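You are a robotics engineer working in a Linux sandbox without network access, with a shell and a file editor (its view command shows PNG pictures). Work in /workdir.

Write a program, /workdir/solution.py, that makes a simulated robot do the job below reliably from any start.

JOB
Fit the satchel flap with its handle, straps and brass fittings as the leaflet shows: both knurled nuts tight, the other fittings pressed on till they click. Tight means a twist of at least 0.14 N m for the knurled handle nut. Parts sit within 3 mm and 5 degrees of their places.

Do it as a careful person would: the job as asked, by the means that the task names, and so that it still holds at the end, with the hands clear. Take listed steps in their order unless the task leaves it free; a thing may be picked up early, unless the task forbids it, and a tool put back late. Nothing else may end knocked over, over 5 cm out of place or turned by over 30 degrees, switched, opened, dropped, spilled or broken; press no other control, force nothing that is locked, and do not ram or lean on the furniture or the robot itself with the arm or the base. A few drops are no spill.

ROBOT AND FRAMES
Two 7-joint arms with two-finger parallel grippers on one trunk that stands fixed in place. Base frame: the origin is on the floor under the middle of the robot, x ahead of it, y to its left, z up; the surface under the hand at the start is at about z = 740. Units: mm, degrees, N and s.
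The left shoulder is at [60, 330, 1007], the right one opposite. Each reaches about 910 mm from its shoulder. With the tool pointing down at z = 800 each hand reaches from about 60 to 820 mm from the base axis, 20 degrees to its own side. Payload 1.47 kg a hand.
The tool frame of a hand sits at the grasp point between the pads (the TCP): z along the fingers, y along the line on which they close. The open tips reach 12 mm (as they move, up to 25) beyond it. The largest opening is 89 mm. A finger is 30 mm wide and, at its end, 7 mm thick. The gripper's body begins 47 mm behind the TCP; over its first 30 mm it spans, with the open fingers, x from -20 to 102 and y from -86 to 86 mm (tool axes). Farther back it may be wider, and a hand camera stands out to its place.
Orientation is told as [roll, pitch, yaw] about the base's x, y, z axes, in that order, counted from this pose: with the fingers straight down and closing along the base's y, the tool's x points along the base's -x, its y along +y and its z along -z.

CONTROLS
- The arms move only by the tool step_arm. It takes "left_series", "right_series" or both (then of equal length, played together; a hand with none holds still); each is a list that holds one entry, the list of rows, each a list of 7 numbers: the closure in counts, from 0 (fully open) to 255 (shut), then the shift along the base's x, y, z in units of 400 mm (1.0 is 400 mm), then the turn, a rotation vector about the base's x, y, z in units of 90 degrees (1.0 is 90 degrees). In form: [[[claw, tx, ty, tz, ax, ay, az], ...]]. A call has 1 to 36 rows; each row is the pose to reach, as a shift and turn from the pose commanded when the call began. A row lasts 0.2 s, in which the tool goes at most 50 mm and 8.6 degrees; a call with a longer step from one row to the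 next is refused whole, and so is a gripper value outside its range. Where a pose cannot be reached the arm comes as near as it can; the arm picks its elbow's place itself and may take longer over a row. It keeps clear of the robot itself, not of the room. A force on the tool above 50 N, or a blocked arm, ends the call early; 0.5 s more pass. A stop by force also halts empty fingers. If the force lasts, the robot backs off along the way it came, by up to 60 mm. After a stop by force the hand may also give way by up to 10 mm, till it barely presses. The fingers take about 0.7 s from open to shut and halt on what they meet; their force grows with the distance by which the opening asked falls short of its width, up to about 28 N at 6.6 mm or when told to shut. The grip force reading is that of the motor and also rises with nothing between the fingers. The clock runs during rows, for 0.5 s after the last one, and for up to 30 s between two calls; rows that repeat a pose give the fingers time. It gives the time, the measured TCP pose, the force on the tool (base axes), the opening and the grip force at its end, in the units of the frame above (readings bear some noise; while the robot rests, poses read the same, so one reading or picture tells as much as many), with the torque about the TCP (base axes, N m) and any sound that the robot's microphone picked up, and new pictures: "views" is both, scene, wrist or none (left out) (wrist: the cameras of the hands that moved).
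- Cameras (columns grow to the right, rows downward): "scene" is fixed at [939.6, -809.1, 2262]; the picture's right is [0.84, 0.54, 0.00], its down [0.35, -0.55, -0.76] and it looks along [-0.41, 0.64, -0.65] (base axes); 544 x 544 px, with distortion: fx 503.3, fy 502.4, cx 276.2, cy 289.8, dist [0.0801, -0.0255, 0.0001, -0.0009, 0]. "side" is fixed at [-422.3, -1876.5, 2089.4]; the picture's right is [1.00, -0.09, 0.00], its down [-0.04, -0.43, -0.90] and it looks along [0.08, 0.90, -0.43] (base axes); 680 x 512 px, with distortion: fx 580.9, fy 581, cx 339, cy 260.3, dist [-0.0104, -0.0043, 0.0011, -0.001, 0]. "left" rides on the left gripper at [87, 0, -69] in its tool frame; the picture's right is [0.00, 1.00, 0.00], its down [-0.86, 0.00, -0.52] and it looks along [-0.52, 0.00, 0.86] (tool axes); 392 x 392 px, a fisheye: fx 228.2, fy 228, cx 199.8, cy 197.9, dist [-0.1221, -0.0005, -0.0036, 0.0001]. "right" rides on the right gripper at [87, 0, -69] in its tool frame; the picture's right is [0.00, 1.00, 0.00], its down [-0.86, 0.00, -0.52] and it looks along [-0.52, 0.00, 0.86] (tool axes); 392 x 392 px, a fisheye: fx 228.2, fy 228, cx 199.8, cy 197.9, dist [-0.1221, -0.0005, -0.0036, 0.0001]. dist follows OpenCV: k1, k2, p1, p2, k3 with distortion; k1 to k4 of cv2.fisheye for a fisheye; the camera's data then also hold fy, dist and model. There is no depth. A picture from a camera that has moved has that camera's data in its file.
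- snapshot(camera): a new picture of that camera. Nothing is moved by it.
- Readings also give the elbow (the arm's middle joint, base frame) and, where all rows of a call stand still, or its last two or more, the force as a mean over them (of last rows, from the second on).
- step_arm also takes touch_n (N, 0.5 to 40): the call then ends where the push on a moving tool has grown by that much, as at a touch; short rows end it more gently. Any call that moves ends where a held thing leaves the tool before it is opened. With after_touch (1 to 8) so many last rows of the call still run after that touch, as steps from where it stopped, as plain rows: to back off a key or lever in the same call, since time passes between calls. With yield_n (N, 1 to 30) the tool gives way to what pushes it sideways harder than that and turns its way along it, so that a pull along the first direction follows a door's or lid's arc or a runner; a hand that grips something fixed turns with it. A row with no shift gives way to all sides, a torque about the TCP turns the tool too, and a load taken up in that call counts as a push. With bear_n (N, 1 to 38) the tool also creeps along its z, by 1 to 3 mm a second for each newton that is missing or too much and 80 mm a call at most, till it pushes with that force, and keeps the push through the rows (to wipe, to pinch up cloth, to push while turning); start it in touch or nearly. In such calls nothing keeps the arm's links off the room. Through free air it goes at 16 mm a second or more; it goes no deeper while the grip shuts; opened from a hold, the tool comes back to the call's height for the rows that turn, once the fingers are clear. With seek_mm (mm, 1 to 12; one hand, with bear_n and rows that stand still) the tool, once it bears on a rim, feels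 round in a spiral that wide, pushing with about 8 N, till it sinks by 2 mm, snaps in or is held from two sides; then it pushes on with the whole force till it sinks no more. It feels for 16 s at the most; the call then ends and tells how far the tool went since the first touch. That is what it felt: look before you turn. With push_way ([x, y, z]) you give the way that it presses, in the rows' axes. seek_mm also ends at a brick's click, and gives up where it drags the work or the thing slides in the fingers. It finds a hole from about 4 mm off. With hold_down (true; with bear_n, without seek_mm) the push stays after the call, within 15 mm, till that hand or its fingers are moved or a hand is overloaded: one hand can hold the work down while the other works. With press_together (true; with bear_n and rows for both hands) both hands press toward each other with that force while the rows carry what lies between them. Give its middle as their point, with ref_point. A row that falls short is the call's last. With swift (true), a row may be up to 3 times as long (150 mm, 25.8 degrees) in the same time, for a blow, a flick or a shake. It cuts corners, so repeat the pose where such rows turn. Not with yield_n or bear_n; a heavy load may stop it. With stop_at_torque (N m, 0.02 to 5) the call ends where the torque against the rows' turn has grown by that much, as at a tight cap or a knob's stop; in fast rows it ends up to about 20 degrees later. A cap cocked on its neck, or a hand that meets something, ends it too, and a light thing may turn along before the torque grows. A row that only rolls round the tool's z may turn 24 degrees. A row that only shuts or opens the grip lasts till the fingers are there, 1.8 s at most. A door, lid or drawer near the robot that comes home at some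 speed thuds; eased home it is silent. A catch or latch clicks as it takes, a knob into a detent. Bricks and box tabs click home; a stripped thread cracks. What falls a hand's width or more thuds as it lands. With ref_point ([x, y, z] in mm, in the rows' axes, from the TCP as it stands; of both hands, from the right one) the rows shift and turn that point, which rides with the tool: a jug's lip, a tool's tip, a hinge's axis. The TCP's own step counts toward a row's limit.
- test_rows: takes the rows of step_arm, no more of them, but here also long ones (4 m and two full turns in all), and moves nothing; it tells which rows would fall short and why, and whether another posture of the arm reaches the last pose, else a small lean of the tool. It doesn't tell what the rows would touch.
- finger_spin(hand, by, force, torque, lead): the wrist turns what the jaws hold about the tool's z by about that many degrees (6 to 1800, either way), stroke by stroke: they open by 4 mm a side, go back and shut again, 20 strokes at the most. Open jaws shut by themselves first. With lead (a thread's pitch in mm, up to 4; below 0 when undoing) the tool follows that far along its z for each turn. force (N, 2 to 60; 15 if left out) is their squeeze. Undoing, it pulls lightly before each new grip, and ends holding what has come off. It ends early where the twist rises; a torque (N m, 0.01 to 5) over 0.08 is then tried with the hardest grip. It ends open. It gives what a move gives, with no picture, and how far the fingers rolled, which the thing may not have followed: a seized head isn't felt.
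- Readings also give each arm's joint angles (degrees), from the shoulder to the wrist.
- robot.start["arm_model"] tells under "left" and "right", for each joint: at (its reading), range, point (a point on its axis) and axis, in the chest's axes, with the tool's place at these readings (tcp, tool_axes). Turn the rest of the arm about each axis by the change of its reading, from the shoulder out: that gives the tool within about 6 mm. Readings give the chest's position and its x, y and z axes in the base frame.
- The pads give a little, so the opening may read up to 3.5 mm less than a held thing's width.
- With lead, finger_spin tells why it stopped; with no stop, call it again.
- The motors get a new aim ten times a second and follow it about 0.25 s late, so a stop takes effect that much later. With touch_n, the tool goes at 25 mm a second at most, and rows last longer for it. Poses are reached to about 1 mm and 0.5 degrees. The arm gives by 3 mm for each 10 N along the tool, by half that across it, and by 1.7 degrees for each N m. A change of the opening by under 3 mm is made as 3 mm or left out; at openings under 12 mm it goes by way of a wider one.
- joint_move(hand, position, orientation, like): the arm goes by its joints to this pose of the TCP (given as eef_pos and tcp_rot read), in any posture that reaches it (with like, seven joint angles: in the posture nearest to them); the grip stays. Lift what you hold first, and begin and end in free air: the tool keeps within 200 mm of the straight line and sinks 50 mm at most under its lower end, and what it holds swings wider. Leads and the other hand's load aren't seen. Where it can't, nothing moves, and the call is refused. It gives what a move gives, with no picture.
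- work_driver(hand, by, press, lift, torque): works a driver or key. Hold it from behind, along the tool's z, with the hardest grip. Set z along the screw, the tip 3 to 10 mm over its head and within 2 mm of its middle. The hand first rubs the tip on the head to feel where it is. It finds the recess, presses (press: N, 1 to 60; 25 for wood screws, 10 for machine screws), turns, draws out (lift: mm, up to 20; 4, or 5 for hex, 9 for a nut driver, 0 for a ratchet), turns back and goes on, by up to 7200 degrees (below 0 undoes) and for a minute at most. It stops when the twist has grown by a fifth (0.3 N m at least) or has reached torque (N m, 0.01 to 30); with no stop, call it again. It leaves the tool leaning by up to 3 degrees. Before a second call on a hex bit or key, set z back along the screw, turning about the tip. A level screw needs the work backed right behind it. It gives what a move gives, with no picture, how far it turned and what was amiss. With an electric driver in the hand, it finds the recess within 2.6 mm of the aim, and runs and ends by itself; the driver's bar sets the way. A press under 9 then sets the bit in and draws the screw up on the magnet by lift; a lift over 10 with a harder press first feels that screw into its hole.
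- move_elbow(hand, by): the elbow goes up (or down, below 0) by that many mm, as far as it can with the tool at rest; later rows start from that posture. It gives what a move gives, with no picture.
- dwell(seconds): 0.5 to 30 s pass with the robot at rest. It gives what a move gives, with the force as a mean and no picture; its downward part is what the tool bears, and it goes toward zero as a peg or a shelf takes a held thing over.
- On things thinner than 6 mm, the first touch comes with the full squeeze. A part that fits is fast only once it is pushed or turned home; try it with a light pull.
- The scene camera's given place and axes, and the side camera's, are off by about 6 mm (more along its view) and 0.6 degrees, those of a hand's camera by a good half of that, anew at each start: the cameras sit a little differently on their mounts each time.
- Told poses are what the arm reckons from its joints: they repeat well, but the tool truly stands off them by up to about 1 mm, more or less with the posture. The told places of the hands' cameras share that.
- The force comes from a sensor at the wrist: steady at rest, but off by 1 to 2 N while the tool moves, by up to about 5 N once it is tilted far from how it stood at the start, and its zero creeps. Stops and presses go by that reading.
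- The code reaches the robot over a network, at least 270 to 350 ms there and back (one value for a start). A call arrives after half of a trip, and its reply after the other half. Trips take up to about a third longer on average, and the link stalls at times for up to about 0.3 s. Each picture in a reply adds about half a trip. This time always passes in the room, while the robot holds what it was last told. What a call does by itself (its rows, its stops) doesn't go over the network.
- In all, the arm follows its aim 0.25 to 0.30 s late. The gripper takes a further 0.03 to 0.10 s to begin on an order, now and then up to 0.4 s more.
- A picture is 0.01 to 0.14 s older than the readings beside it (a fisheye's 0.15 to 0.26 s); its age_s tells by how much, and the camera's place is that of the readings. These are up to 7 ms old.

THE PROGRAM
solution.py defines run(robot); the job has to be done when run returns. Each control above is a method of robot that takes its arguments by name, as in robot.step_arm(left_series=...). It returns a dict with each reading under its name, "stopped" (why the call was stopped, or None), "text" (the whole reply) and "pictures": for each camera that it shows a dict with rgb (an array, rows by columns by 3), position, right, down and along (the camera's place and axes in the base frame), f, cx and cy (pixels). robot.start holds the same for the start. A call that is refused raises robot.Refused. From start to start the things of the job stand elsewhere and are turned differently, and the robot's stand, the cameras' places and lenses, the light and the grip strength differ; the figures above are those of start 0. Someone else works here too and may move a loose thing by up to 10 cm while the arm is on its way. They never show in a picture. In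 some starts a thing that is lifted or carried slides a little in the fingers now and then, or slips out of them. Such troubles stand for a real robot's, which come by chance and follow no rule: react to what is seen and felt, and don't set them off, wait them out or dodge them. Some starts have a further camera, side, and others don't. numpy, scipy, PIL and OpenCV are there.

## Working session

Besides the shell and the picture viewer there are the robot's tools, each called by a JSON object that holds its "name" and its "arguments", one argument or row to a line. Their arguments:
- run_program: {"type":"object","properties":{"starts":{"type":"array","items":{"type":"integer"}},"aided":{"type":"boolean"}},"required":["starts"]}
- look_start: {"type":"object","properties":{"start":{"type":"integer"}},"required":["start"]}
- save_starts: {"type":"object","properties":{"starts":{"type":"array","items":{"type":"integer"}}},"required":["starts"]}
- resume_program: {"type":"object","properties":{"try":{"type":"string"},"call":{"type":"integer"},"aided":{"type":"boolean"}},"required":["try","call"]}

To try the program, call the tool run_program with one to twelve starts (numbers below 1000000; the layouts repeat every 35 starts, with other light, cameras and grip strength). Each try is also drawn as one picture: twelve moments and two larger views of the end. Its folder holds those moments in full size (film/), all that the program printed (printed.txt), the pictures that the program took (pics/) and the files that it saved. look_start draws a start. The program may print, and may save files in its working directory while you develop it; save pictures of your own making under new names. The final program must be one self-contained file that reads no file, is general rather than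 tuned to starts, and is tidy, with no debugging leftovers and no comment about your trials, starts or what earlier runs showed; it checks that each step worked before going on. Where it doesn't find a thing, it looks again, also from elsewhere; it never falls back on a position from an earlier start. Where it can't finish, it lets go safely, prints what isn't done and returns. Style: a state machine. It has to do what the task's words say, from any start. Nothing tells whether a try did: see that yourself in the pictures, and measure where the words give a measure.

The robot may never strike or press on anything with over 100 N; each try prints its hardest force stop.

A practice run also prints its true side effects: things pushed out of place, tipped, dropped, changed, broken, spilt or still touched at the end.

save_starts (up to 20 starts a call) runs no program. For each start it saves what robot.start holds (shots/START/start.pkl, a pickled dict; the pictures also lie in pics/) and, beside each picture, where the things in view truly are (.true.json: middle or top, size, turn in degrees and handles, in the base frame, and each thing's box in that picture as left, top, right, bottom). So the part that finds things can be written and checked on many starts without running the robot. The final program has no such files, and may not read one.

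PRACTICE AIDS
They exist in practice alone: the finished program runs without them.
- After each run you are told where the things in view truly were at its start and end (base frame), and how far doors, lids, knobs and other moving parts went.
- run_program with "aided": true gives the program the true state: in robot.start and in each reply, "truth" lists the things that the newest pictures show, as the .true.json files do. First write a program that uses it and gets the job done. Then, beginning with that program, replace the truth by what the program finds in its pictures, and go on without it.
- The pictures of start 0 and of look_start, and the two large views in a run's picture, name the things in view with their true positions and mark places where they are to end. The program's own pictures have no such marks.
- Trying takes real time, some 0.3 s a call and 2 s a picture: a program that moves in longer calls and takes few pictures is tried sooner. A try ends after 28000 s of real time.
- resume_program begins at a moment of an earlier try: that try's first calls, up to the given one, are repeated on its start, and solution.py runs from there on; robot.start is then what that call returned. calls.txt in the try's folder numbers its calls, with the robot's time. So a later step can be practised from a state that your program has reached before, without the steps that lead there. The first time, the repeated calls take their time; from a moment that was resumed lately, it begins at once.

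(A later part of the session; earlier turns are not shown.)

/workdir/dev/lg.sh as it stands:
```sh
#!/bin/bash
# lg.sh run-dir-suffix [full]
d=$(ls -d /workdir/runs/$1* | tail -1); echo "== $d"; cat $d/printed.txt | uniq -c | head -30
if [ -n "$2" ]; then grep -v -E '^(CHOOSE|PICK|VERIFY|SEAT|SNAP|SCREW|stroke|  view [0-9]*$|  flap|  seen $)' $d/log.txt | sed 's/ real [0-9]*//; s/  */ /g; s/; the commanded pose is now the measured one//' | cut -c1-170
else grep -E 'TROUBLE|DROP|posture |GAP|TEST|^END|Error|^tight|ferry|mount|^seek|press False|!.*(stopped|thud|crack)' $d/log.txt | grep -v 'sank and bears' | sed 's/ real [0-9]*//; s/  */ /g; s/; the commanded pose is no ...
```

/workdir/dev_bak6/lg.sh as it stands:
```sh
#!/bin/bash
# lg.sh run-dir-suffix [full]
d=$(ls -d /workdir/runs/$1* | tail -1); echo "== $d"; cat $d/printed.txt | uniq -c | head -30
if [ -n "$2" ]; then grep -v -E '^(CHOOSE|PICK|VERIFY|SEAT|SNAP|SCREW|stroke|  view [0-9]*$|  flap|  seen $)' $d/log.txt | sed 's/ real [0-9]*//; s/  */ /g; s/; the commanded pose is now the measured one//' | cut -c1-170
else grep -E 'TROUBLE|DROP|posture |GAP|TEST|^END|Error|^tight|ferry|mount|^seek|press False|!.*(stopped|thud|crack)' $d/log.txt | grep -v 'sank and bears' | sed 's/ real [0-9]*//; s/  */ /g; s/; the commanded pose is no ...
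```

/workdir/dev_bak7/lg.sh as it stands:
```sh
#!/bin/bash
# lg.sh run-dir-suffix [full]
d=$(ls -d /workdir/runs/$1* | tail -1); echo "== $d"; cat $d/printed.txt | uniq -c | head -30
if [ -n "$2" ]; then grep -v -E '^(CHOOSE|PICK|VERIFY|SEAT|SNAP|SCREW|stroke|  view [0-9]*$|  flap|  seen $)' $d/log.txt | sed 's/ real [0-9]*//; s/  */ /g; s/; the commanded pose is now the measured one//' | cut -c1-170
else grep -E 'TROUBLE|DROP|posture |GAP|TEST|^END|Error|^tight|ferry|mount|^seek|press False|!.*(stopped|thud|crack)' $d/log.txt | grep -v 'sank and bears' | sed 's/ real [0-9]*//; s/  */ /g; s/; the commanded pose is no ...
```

```bash
cd /workdir; ls dev; cat dev/mk.sh; wc -l dev/p*.py; dev/lg.sh 052_start79 | head -80
```

```text
base.py
cal5.pkl
calib0.py
cam.py
col.py
crop.py
dv.py
e1.py
e10.py
e11.py
e12.py
e2.py
e3.py
e4.py
e5.py
e6.py
e7.py
e8.py
e9.py
ed.py
kin.py
lay.py
lg.sh
lr.py
mk.sh
mkr.sh
mont.py
off.py
old
p0_head.py
p1_shapes.py
p2_view.py
p3_find.py
p5_arm.py
p6_bench.py
p7_plan.py
p8_job.py
pr.sh
prep.py
pv.py
s1.py
s2.py
seat2.py
seats.py
stats.py
sv.py
t1.py
t4.py
v1.py
v2.py
v3.py
x1.py
x2.py
x_drag.py
x_lib.py
x_nut.py
x_one.py
x_stress.py
xlib.py
z_dev.py
#!/bin/bash
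# mk.sh [run call [experiment file]]
cd /workdir; cat dev/p[0-9]_*.py dev/z_dev.py > solution.py
[ -n "$1" ] && echo "RESUME = ('$1', $2)" >> solution.py
[ -n "$3" ] && cat $3 >> solution.py
python3 -m py_compile solution.py && rm -rf __pycache__
   109 dev/p0_head.py
   224 dev/p1_shapes.py
   137 dev/p2_view.py
   218 dev/p3_find.py
   215 dev/p5_arm.py
   183 dev/p6_bench.py
   289 dev/p7_plan.py
   528 dev/p8_job.py
    18 dev/prep.py
    12 dev/pv.py
  1933 total
== /workdir/runs/052_start79
      1 align: dropped
      1 verify: the rolled handle does not sit at its place
      3 align: dropped
      1 pick: the part slipped out of the fingers
      1 align: dropped
      1 pick: the fingers did not close on the rivet cap
      1 align: dropped
      1 verify: the strap keeper does not sit at its place
 mount [-2.17 -1.21 -3.17 -0.13 -0.12 -0.07] [414.1 228.5 740. 276.2] 634
 move 12 right 0.0 0.0 0.0 0.0 0.0 0.0 ferry0 tip0 [310. 10. 740. 20.] [228. 272.1 740. 73.6] J [-2. 4. 18.]
 mount [-1.01 2.64 -3.96 0.34 -0.28 -0.21] [413.7 228.7 740. 276.1] 165
 move 12 right 0.0 0.0 0.0 0.0 0.0 0.0 ferry0 tip0 [310. 10. 740. 20.] [226.1 271.5 740. 73.5] J [48. 41. 35.]
 DROP rolled handle 88 [ 0. 70. 37. -360.]
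 TROUBLE Trouble('the rolled handle does not sit at its place')
 move 5 left 0.0 0.0 0.0 0.0 0.0 0.0 ferry0 tip0 [310. 10. 740. 200.] [455.8 235.9 747. -84.5] J [16. -2. -3.]
tight True [-0.01 0.01 -0.09] 19
tight True [-0.03 0.02 -0.03] 15
 DROP pointed strap 290 [-155. -10. 24. -270.]
 move 10 left 0.0 0.0 27.0 0.0 0.0 0.0 ferry0 tip0 [478. 38. 740. 0.] [392.6 426.6 740. 1.8] J [ -2. -4. -12.]
 DROP rivet cap 342 [ 123. -20. 18. -582.]
 move 1 left 240.0 0.0 0.0 0.0 0.0 0.0 ferry0 tip0 [338. 38. 740. 60.] [ 357.7 86.7 747. -306.7] J [33. -3. 6.]
 move 1 left 240.0 0.0 0.0 0.0 0.0 0.0 ferry0 tip0 [338. 38. 740. 60.] [338.5 38.9 740. 60. ] J [36. -3. 11.]
 posture 0 [338.5 38.1 740. 0. ]
 DROP rivet cap 389 [ 13. -25. 15. -551.]
 move 33 left 210.0 0.0 0.0 0.0 0.0 0.0 ferry0 tip0 [310. 52. 740. 120.] [ 367.8 162. 747. -275.4] J [30. -9. -2.]
 ! 401 ['stopped in row 4 (left hand): the held thing left the tool']
 TROUBLE Trouble('the part slipped out of the fingers')
 move 34 left 165.0 10.0 0.0 0.0 0.0 0.0 ferry10 tip0 [450. 52. 740. 100.] [ 364.4 160.5 747. -275.2] J [ 34. -10. -11.]
 move 34 left 165.0 10.0 0.0 0.0 0.0 0.0 ferry10 tip0 [450. 52. 740. 100.] [450.3 51.8 740. 100. ] J [42. -1. -7.]
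 posture 0 [449.9 51.4 740. 0. ]
 DROP rivet cap 466 [ 195. 22. 10. -631.]
 posture 90 [482.6 -16.5 740. 245. ]
 move 11 left 0.0 0.0 8.0 0.0 0.0 0.0 ferry60 tip90 [486. -4. 740. 310.] [482.6 -16.5 740. 245. ] J [43. 26. -4.]
 TROUBLE Trouble('the fingers did not close on the rivet cap')
 move 11 left 0.0 0.0 8.0 0.0 0.0 0.0 ferry60 tip0 [486. -4. 740. 310.] [468.4 -63.7 740. 245. ] J [42. 2. -3.]
 posture 0 [468. -63.3 740. 0. ]
 DROP strap keeper 567 [ -85. -72. 14. -540.]
 TROUBLE Trouble('the strap keeper does not sit at its place')
 move 17 right 0.0 0.0 0.0 0.0 0.0 0.0 ferry0 tip0 [254. 94. 740. 120.] [ 312.8 283.1 747. -290.7] J [50. 50. 29.]
 move 17 right 0.0 0.0 0.0 0.0 0.0 0.0 ferry0 tip0 [254. 94. 740. 120.] [251.9 97.4 740. 120. ] J [36. -5. 14.]
 posture 0 [251.9 97. 740. 120. ]
 ! 661 ['heard: snap', 'stopped in row 5 (left hand): the force on the tool passed its limit at 50 N (the readings are from after the stop)']
END 669 1574.1 3166 todo 0 cpu 226 MB 499
```

```bash
cd /workdir; cat dev/p0_head.py dev/p1_shapes.py dev/p2_view.py
```

```text
"""Fits the satchel flap with its handle, straps and brass fittings, in the leaflet's order.

Lengths are in mm and angles in degrees. A pose is (x, y, z, yaw) of a part's underside middle.
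A stance is (x, y, z, facing, pitch, roll) of a tool: its camera stands out toward facing, pitch
leans the fingers that way, about the line on which they close, and roll leans them to the left of it.
"""
import copy
import enum
import functools
import itertools
import re
from collections import namedtuple

import cv2
import numpy as np
from scipy.ndimage import maximum_filter1d, median_filter
from scipy.optimize import least_squares
from scipy.spatial import ConvexHull
from scipy.spatial.transform import Rotation

UP = np.array([0.0, 0.0, 1.0])
TABLE = 740.0
NEVER = 1e6     # the cost of what cannot be done
CAMERA_IN_TOOL = np.array([86.8, 0.0, -69.5])


class Trouble(Exception):
    """A step did not go as it was meant to."""


def unit(v):
    v = np.asarray(v, float)
    return v / (np.linalg.norm(v, axis=-1, keepdims=True) + 1e-12)


def wrap(angle, period=360.0):
    return (angle + period / 2) % period - period / 2


def heading(yaw):
    yaw = np.radians(yaw)
    return np.stack([np.cos(yaw), np.sin(yaw), 0 * yaw], -1)


def bearing(v):
    return np.degrees(np.arctan2(v[..., 1], v[..., 0]))


def apart(a, b):
    """Distance in the table's plane."""
    return np.linalg.norm(np.asarray(a, float)[..., :2] - np.asarray(b, float)[..., :2], axis=-1)


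def turn(rotvec):
    return Rotation.from_rotvec(rotvec, degrees=True).as_matrix()


def rotvec_of(matrix):
    return Rotation.from_matrix(matrix).as_rotvec(degrees=True)


def carry(poses, points):
    """Points of a part's own frame in the base frame, for one pose or an array of poses."""
    poses, points = np.asarray(poses, float), np.asarray(points, float)
    poses = poses.reshape(poses.shape[:-1] + (1,) * (points.ndim - 1) + (4,))
    c, s = np.cos(np.radians(poses[..., 3])), np.sin(np.radians(poses[..., 3]))
    x, y, z = points[..., 0], points[..., 1], points[..., 2]
    return np.stack([poses[..., 0] + c * x - s * y, poses[..., 1] + s * x + c * y, poses[..., 2] + z], -1)


def local(pose, points):
    """Points of the base frame in a part's own frame."""
    pose = np.asarray(pose, float)
    offset, way = np.asarray(points, float) - pose[..., :3], heading(pose[..., 3])
    return np.stack([(offset * way).sum(-1), (offset * np.cross(UP, way)).sum(-1), offset[..., 2]], -1)


def compose(pose, inner):
    return np.append(carry(pose, inner[:3]), pose[3] + inner[3])


def relative(pose, outer):
    return np.append(local(pose[:4], outer[:3]), outer[3] - pose[3])


def tool_axes(stances):
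    """The tool's x, y and z axes, as columns."""
    stances = np.asarray(stances, float)
    ahead, pitch, roll = heading(stances[..., 3]), np.radians(stances[..., 4:5]), np.radians(stances[..., 5:6])
    up = UP * np.cos(roll) + np.cross(ahead, UP) * np.sin(roll)
    x, z = ahead * np.cos(pitch) + up * np.sin(pitch), ahead * np.sin(pitch) - up * np.cos(pitch)
    return np.stack([x, np.cross(z, x), z], -1)


def stance_for(point, in_tool, *angles):
    """The stances that bring a point of the tool to points of the room."""
    stances = np.stack(np.broadcast_arrays(*np.moveaxis(point, -1, 0)[:3], *angles), -1).astype(float)
    stances[..., :3] -= tool_axes(stances) @ in_tool
    return stances


def drawn_back(stances, by):
    stances = np.array(stances, float)
    stances[..., :3] -= by * tool_axes(stances)[..., 2]
    return stances


def raised(stance, by):
    return stance + np.asarray(by)[..., None] * (np.arange(np.shape(stance)[-1]) == 2)


# ---------------------------------------------------------------- the things of the job

def oval(a, b, x=0.0, y=0.0):
    t = np.linspace(0, 2 * np.pi, 48, endpoint=False)
    return np.stack([x + a * np.cos(t), y + b * np.sin(t)], 1)


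def slab(x0, x1, half, radii=0.5):
    """Outline of a rectangle with rounded corners, anticlockwise from its +x, +y corner."""
    corners = zip((x1, x0, x0, x1), (half, half, -half, -half), np.broadcast_to(radii, 4))
    points = []
    for k, (x, y, r) in enumerate(corners):
        t = np.radians(np.linspace(0, 90, 13) + 90 * k)
        centre = np.array([x - r * (1 if k in (0, 3) else -1), y - r * np.sign(y)])
        points.append(centre + r * np.stack([np.cos(t), np.sin(t)], 1))
    return np.vstack(points)


def level(outline, z=0.0):
    return np.column_stack([outline, np.full(len(outline), z)])


def along_outline(outline, spacing):
    """Evenly spread points of a closed outline, with their tangents."""
    ring = np.vstack([outline, outline[:1]])
    length = np.r_[0, np.cumsum(np.linalg.norm(np.diff(ring, axis=0), axis=1))]
    at = np.linspace(0, length[-1], max(12, int(length[-1] / spacing)), endpoint=False)

    def point(s):
        s = s % length[-1]
        return np.stack([np.interp(s, length, ring[:, 0]), np.interp(s, length, ring[:, 1]), 0 * s], 1)
    return point(at), unit(point(at + 0.3) - point(at - 0.3))


def probes_across(outline, low, high, spacing, gap):
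    """Pairs of points on either side of a prism's outline: on its top, beside its top, beside its foot."""
    points, tangents = along_outline(outline, spacing)
    out = np.cross(tangents, UP) * gap
    return np.stack([points - out + high * UP, points + out + high * UP, points + out + low * UP], 1)


def strip_probes(outline):
    """Probes all round a long strip, the denser at its ends."""
    probes = probes_across(outline, 0, 4, 3, 4)
    return [probes[::4], probes[np.abs(probes[:, 1, 0] - probes[:, 0, 0]) > 6]]


def arch_probes():
    """Probes on the handle's feet, and on either side of its arch."""
    x = np.linspace(-44, 44, 9)
    middle = np.column_stack([x, 0 * x, np.interp(np.abs(x), (22, 45), (44, 28))])
    return ([probes_across(foot, 0, 4, 12, 4) for foot in HANDLE_FEET]
            + [middle[:, None] + np.outer((3, 11.5, 11.5), (0, side, 0)) for side in (-1, 1)])


class Shape:
    """A kind of thing. Its prisms (outline, low, high) and marks (outline, height) give the edges
    that are looked for, its bulk (outline, high) what else stands in the way, its probes where its
    colour ends, its lumps (convex bodies) its silhouette, and sure the score from which a match counts.
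    Each of its sockets is a blind hole's middle followed by points round it.
    It looks the same again after a turn by period; 0 stands for round. The fingertips take it at
    the pose grip, where it is width wide, or if need be up to span farther along.
    In the fingers it looks farther from the camera than it is, by glare."""

    def __init__(self, name, colour, prisms, marks=(), bulk=(), probes=(), lumps=(), sockets=(), dome=None, period=360,
                 grain=2.0, hollow=0.0, sure=0.3, grip=(0, 0, 0, 0), width=0.0, span=10.0, glare=0.3,
                 upright=None, tip=0):
        self.name, self.colour, self.lumps, self.sockets, self.dome = name, colour, lumps, sockets, dome
        self.period, self.grain, self.hollow, self.sure = period, grain, hollow, sure
        self.grip, self.width, self.span, self.glare = np.array(grip, float), width, span, glare
        self.upright, self.tip = upright or self, tip
        self.sides = np.arange(0, 360, 180 if period else 15.0)
        self.bulk = [(outline, high) for outline, _, high in prisms] + list(bulk)
        self.corners = np.vstack([outline for outline, _ in self.bulk])
        self.height = max(high for _, high in self.bulk)
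        self.radius = np.linalg.norm(self.corners, axis=1).max()
        spacing = np.clip(self.radius / 25, 1, 3)
        self.rims = [(*along_outline(outline, spacing), low, high) for outline, low, high in prisms]
        self.marks = [(*along_outline(outline, 0.8), z) for outline, z in marks]
        self.probes = np.vstack(probes or [probes_across(*prism, 4 * spacing, 1.5 * grain - 0.5) for prism in prisms])

    def edges(self, eye):
        """Points and tangents of the edges seen from eye, all in the thing's own frame."""
        points, tangents = [], []
        for p, t, low, high in self.rims:
            facing = (np.cross(t, UP) * unit(eye - p)).sum(1)
            top, foot = facing > (-0.1 if self.dome else -1), facing > 0.15
            points += [p[top] + high * UP, p[foot] + low * UP]
            tangents += [t[top], t[foot]]
        for p, t, z in self.marks:
            points.append(p + z * UP)
            tangents.append(t)
        if self.dome:
            radius, base, rise = self.dome
            size = np.array([radius, radius, rise])
            sight = unit((eye - base * UP) / size)
            side = unit(np.cross(sight, UP + 1e-3))
            t = np.linspace(0.15, np.pi - 0.15, 16)[:, None]
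            back = np.cross(side, sight)
            points.append(base * UP + size * (side * np.cos(t) + back * np.sin(t)))
            tangents.append(unit(size * (back * np.cos(t) - side * np.sin(t))))
        return np.vstack(points), np.vstack(tangents)

    def top(self, yaw):
        """The direction in which the thing's top points."""
        return carry((0, 0, 0, yaw), UP @ turn((self.tip, 0, 0)))

    def covers(self, pose, points, margin=0.0):
        """Whether the points lie within the box around the thing, seen from above."""
        inner = local(pose, np.asarray(points)[..., :3])[..., :2]
        return ((inner > self.corners.min(0) - margin) & (inner < self.corners.max(0) + margin)).all(-1)


def lump(*layers):
    return np.vstack([level(outline, z) for outline, *heights in layers for z in heights])


def socket(x):
    return level(np.vstack([(x, 0), oval(4.3, 4.3, x)[::6]]))


def tipped(upright, tip, **traits):
    """A part that has tipped about its x: by 90, so that its top points to +y, or by 180."""
    lumps = [points @ turn((tip, 0, 0)) for points in upright.lumps]
    solid = np.vstack(lumps)
    origin = np.r_[(solid.min(0) + solid.max(0))[:2] / 2, solid[:, 2].min()]
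    outline = (solid - origin)[ConvexHull(solid[:, :2]).vertices, :2]
    return Shape(upright.name, upright.colour, [(outline, 0, np.ptp(solid[:, 2]))],
                 lumps=[points - origin for points in lumps], upright=upright, tip=tip,
                 sockets=[points @ turn((tip, 0, 0)) - origin for points in upright.sockets], **traits)


def rack(start, end, half):
    """A shallow tray with a rail at either end, across which strips lie."""
    rails = [(slab(x, x + 8, half), 0, RACK_HEIGHT) for x in (start, end - 8)]
    return Shape('rack', 'wood', rails, bulk=[(slab(start, end, half), 3)])


def holes(places, z):
    return [(oval(2.9, 2.9, x), z) for x in places]


def pegs(places, high):
    return [(oval(2.5, 2.5, side * x, y), high) for x, y in places for side in (-1, 1)]


def on_leaflet(across, up):
    """Points of a leaflet's leaning face, from the middle of its foot; its x leads away from the reader."""
    across, up = np.broadcast_arrays(across, up)
    return np.stack([up * np.cos(np.radians(LEAFLET_SLOPE)), across, up * np.sin(np.radians(LEAFLET_SLOPE))], -1)


def leaflet_probes():
    across, up, half = np.linspace(-195, 195, 14), np.linspace(40, 220, 8), LEAFLET_SIZE[0] / 2
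    pairs = [(on_leaflet(across, 6.0), on_leaflet(across, 0.0) - (7, 0, 0))]
    pairs += [(on_leaflet(side * (half - 5), up), on_leaflet(side * (half + 7), up)) for side in (-1, 1)]
    return [np.stack([inner, outer, outer], 1) for inner, outer in pairs]


MAT_TINT = np.array([-0.073, 0, 0.044])      # logarithms of the mats' red, green and blue, less that of their green
LEAFLET_SIZE, LEAFLET_SLOPE = (420, 304), 60
LEAFLET = Shape('leaflet', 'white', [], bulk=[(slab(0, 240, 210), 265)], probes=leaflet_probes(), grain=6, hollow=20)
FLAP = Shape('satchel flap', 'red', [(slab(-145, 145, 105, (1, 1, 41, 41)), 0, 5)],
             bulk=pegs([(86, 70)], 25) + pegs([(118, 70)], 22) + pegs([(85, 5), (85, -32)], 16)
             + pegs([(67.5, -72), (102.5, -72), (14, -72), (24, -5)], 9.5),
             grain=8, sure=0.24, grip=(0, -5, 5.8, 90), width=52)
STITCHES, STITCH_HEIGHT = along_outline(slab(-140, 140, 100, (0.5, 0.5, 36, 36)), 4), 5.8
BAR = Shape('handle bar', 'dark', [(slab(-131, 131, 14, 6), 0, 4)], holes((-118, -86, 86, 118), 4),
            probes=strip_probes(slab(-131, 131, 14, 6)), period=180, grain=3, sure=0.22, grip=(0, 0, 0.5, 0), width=28, span=90)
STRAP = Shape('pointed strap', 'tan', [(np.array([[78, 11], [-61, 11], [-78, 0], [-61, -11], [78, -11.0]]), 0, 4)],
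              holes((27, 64), 4), grain=3, sure=0.28, grip=(12, 0, 0.5, 0), width=22, span=54)
TAB = Shape('ring tab', 'tan', [(slab(-41, 22, 12, (0.5, 4, 4, 0.5)), 0, 4)], holes((-29, 3), 4),
            bulk=[(slab(14, 41, 16), 9)], grain=3, sure=0.28, grip=(-13, 0, 0.5, 0), width=24, span=21, glare=0.6)
HANDLE_FEET = (slab(45, 100, 12, 8), slab(-100, -45, 12, 8))
HANDLE = Shape('rolled handle', 'tan', [(foot, 0, 4) for foot in HANDLE_FEET], holes((-86, 86), 4), probes=arch_probes(),
               bulk=[(slab(-58, 58, 7), 22), (slab(-50, 50, 7), 38), (slab(-38, 38, 7), 51)],
               period=180, grain=3, hollow=45, sure=0.28, grip=(0, 0, 34, 0), width=14)
NUT = Shape('knurled handle nut', 'brass', [(oval(9.3, 9.3), 0, 16)], holes((0,), 16),
            lumps=[lump((oval(9.3, 9.3), 0, 16))], period=0, hollow=6, sure=0.36, grip=(0, 0, 4, 0), width=18.6)
CAP = Shape('rivet cap', 'brass', [(oval(7, 7), 0, 6)], bulk=[(oval(5, 5), 9.5)], dome=(7, 6, 3.5),
            lumps=[lump(*((oval(r, r), z) for r, z in ((6.6, 0), (7.1, 7), (6.2, 8.3), (4.2, 9.2), (1, 9.7))))],
            sockets=[socket(0)], period=0, sure=0.3, grip=(0, 0, 1.5, 0), width=14, glare=0.8)
KEEPER = Shape('strap keeper', 'brass', [(slab(-23, 23, 6, 1.5), 0, 8.5)],
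               lumps=[lump((slab(x0, x1, 6), z, 8.5)) for x0, x1, z in ((-23, -12, 0), (-23, 23, 4.7), (12, 23, 0))],
               sockets=[socket(-17.5), socket(17.5)],
               period=180, sure=0.31, grip=(0, 0, 4.6, 0), width=12, span=24, glare=0.9)
FRAME = Shape('name card frame', 'card', [(slab(-32, 32, 19, 3), 0, 8)], [(slab(-26, 26, 13), 8)],
              probes=[probes_across(slab(-26, 26, 13), 8, 8, 5, 3)],
              period=180, sure=0.35, grip=(0, 0, 2, 0), width=38, span=30, glare=-0.1)
LOCK = Shape('oval turn lock', 'brass', [(oval(22, 15), 0, 7)], bulk=[(slab(-11, 11, 3), 18)],
             period=180, sure=0.34, grip=(0, 0, 2, 0), width=30, glare=1.0)
ARCH = np.array([[-61, -19], [-47, -19], [-39, -2], [-20, 11], [20, 11], [39, -2], [47, -19], [61, -19],
                 [51, 6], [24, 25], [-24, 25], [-51, 6.0]])
TIPPED = (tipped(NUT, 90, grip=(0, 0, 3, 90), width=18.6),
          tipped(NUT, 180, period=0, grip=(0, 0, 3, 0), width=18.6),
          tipped(CAP, 90, grip=(0, -1.5, 1.5, 90), width=14),
          tipped(CAP, 180, period=0, grip=(0, 0, 2, 0), width=14),
          tipped(KEEPER, 90, grip=(0, 0, 1.5, 90), width=46),
          tipped(KEEPER, 180, period=180, grip=(0, 0, 1.5, 90), width=46),
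          Shape(HANDLE.name, 'tan', [(ARCH, 8, 8)], bulk=[(slab(-100, 100, 4) - (0, 23), 24), (ARCH, 18)],
                grain=3, hollow=20, sure=0.28, grip=(0, 18, 2, 0), width=14, upright=HANDLE, tip=90))
LARGEST_FIRST = (BAR, HANDLE, STRAP, TAB, FRAME, LOCK, KEEPER, NUT, CAP)


def postures(shape):
    """The ways in which a part may lie."""
    return [shape.upright] + [other for other in TIPPED if other.upright is shape.upright]


LEATHER, RACKED, RACK_HEIGHT = (BAR, TAB, HANDLE, STRAP), (BAR, TAB, STRAP), 14
RACKS = {rack(-49, 49, 85): (BAR, STRAP), rack(-26, 22, 50): (TAB,)}

# The leaflet's steps: a part, its pose on the flap, and the gap below which it has gone onto its posts.
Place = namedtuple('Place', 'shape pose entry')
PLACES = ([Place(BAR, (0, 70, 5, 0), 13), Place(TAB, (115, 70, 9, 0), 9.5), Place(TAB, (-115, 70, 9, 180), 9.5),
           Place(HANDLE, (0, 70, 13, 0), 8)]
          + [Place(NUT, (x, 70, 17, 0), 7.5) for x in (86, -86)]
          + [Place(STRAP, (x, -59, 5, 90), 7) for x in (85, -85)]
          + [Place(CAP, (x, 70, 13, 0), 5.5) for x in (118, -118)]
          + [Place(CAP, (x, y, 9, 0), 5.5) for x in (85, -85) for y in (5, -32)]
          + [Place(KEEPER, (x, -72, 5, 0), 2.5) for x in (85, -85)]
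          + [Place(FRAME, (0, -5, 5, 0), 2.5), Place(LOCK, (0, -72, 5, 0), 2.5)])


# ---------------------------------------------------------------- pictures

def tip_reach(opening):
    """How far the fingertips stand beyond the TCP."""
    return np.interp(opening, (0, 14, 26, 38, 50, 70, 89), (24.6, 25.0, 24.6, 23.8, 22.2, 18.0, 11.5))


def box_points(box, spacing):
    counts = [int(np.ceil(abs(b - a) / spacing)) + 1 for a, b in box]
    return np.array(list(itertools.product(*(np.linspace(a, b, n) for (a, b), n in zip(box, counts)))))


def finger_boxes(opening):
    """Boxes, in the tool's axes, around the fingertips, the fingers and their links."""
    tip, half = tip_reach(opening), opening / 2
    return [((-x, x), (side * max(half - inner, 0), side * (half + outer)), z) for side in (-1, 1)
            for x, inner, outer, z in ((15, 0, 7.5, (tip - 14, tip)), (15, 0, 15, (tip - 42, tip - 14)),
                                       (19, 2, 38, (-47, tip - 42)))]


def white_balance(rgb):
    """Gains that make the gripper's white body, at the foot of a hand camera's picture, grey."""
    rows, columns = rgb.shape[:2]
    white = np.median(rgb[int(0.91 * rows):int(0.97 * rows), int(0.38 * columns):int(0.64 * columns)], (0, 1))
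    return white.mean() / white


def mat_balance(view, flap):
    """Further gains that give the mat round the flap its true, slightly blue grey."""
    ring = carry(flap, STITCHES[0] + 20 * np.cross(STITCHES[1], UP))
    tone = np.log(view.at(view.rgb, ring)[view.sees(ring)] + 6)
    return np.exp(np.clip(MAT_TINT - np.median(tone - tone[:, 1:2], 0), -0.05, 0.05))


def ramp(value, zero, one):
    return np.clip((value - zero) / (one - zero), 0, 1)


def sample(image, uv, mode=cv2.INTER_LINEAR):
    count = uv.size // 2
    flat = np.zeros((count // 256 + 1, 256, 2), np.float32)
    flat.reshape(-1, 2)[:count] = uv.reshape(-1, 2)
    values = cv2.remap(image, flat, None, mode)
    return values.reshape((-1,) + image.shape[2:])[:count].reshape(uv.shape[:-1] + image.shape[2:])


class View:
    """One picture of a hand camera."""
    ZOOM = 3

    def __init__(self, picture, arm):
        u, _, v = np.linalg.svd(np.array([picture['right'], picture['down'], picture['along']], float))
        self.told_axes, self.told_eye = u @ v, arm.read('eef_pos') + arm.axes @ CAMERA_IN_TOOL
        self.focus = np.array([picture['f'], picture['fy']], np.float32)
        self.middle = np.array([picture['cx'], picture['cy']], np.float32)
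        self.dist = [float(k) for k in picture['dist']]
        self.raw = picture['rgb']
        self.remount(arm.mount)
        self.clear = np.zeros(self.raw.shape[:2], np.uint8)
        cv2.circle(self.clear, tuple(int(c) for c in self.middle), int(0.87 * self.focus[0]), 1, -1)
        self.clear[int(0.82 * len(self.clear)):] = 0
        for box in finger_boxes(arm.opening):
            self.hide(arm.read('eef_pos') + box_points(box, 10) @ arm.axes.T)
        self.clear = cv2.erode(self.clear, np.ones((3, 3), np.uint8))
        self.rebalance(arm.balance)

    def rebalance(self, balance):
        self.rgb = (self.raw * balance).astype(np.float32)
        self.colours = colour_maps(self.rgb, self.clear)

    def remount(self, mount):
        """Applies the camera's offset from its told place: a shift and a turn in its own axes."""
        self.eye = self.told_eye + mount[:3] @ self.told_axes
        self.axes = turn(mount[3:]).T @ self.told_axes

    def project(self, points):
        c = (points - self.eye) @ self.axes.T
        r = np.hypot(c[..., 0], c[..., 1]) + 1e-9
        t = np.minimum(np.arctan2(r, c[..., 2]), 1.4)
        t2, k = t * t, self.dist
        scale = t * (1 + t2 * (k[0] + t2 * (k[1] + t2 * (k[2] + t2 * k[3])))) / r
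        return c[..., :2] * scale[..., None] * self.focus + self.middle

    def hide(self, points):
        """Leaves out what lies behind the convex body through these points."""
        cv2.fillConvexPoly(self.clear, cv2.convexHull(self.project(points).round().astype(np.int32)), 0)

    def at(self, image, points):
        return sample(image, self.project(points))

    def sees(self, points):
        return sample(self.clear, self.project(points), cv2.INTER_NEAREST) > 0

    def merit(self, points):
        """How well the picture shows level things at these points."""
        sight = self.eye - points
        return self.sees(points) * np.maximum(unit(sight)[..., 2], 0) ** 3 / np.linalg.norm(sight, axis=-1)

    def across(self, points, tangents):
        """Pixels of points on a line, and the line's normals in the picture."""
        uv = self.project(points)
        return uv, unit(self.project(points + 0.1 * tangents) - uv)[..., ::-1] * (1, -1)

    def edge_strength(self, uv, normals, blur):
        """How strongly the colour changes across the given directions."""
        left, top = np.clip(uv.min((0, 1)).astype(int) - 9, 0, None)
        right, bottom = uv.max((0, 1)).astype(int) + 10
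        tone = cv2.GaussianBlur(np.log(self.rgb[top:bottom, left:right] + 25), (0, 0), blur)
        grey = tone.mean(2, keepdims=True)
        tone = cv2.resize(grey + 1.6 * (tone - grey), None, fx=self.ZOOM, fy=self.ZOOM, interpolation=cv2.INTER_LANCZOS4)
        at, gain = (uv - (left, top) + 0.5) * self.ZOOM - 0.5, self.ZOOM * np.hypot(blur, 0.9) / 8
        slope = sum(sample(cv2.Sobel(tone, -1, 1 - k, k, scale=gain), at) * normals[..., k:k + 1] for k in (0, 1))
        return np.linalg.norm(slope, axis=-1)


def colour_maps(rgb, clear):
    """For each colour, how likely each pixel has it, and a tint that drops by about one where it ends."""
    tone = np.log(cv2.GaussianBlur(rgb, (0, 0), 0.7) + 6)
    warm, gold = tone[..., 0] - tone[..., 1], tone[..., 1] - tone[..., 2]
    light = tone.mean(2) - np.log(np.median(rgb[clear > 0].mean(1)) + 6)
    grey = ramp(np.hypot(warm, gold), 0.4, 0.25)
    tinged = np.abs(cv2.GaussianBlur(warm, (0, 0), 1) - 0.08)
    redder_than_wood = warm - np.minimum(0.17 + 0.32 * gold, 0.85 * gold)
    tan = np.min([redder_than_wood, 0.5 * gold - 0.25 * warm, 0.4 * (warm - 0.12)], 0)
    tan = cv2.GaussianBlur(tan, (0, 0), 0.8)
    maps = {'brass': (ramp(gold - warm, 0.3, 0.5) * ramp(gold, 0.4, 0.55), (gold - 0.7 * warm) / 0.3),
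            'yellow': (ramp(gold, 0.15, 0.5), gold),
            'tan': (ramp(tan, -0.015, 0.015), tan / 0.05),
            'wood': (ramp(warm, 0.06, 0.12) * ramp(gold, 0.2, 0.3) * ramp(gold - warm, 0.45, 0.35), light),
            'red': (ramp(warm - gold, 0.15, 0.3) * ramp(warm, 0.25, 0.4), (warm - gold) / 0.3),
            'dark': (grey * ramp(light, 0.3, 0) * ramp(tinged, 0.16, 0.1), -light / 0.4 - tinged / 0.1),
            'white': (grey * ramp(light, -0.5, -0.2), tone[..., 2] / 0.4),
            'card': (grey * ramp(light, 0.0, 0.25), -gold / 0.3),
            'mat': (ramp(np.hypot(warm + 0.09, gold + 0.05), 0.22, 0.14), light)}
    return {name: np.dstack(pair).astype(np.float32) for name, pair in maps.items()}
```

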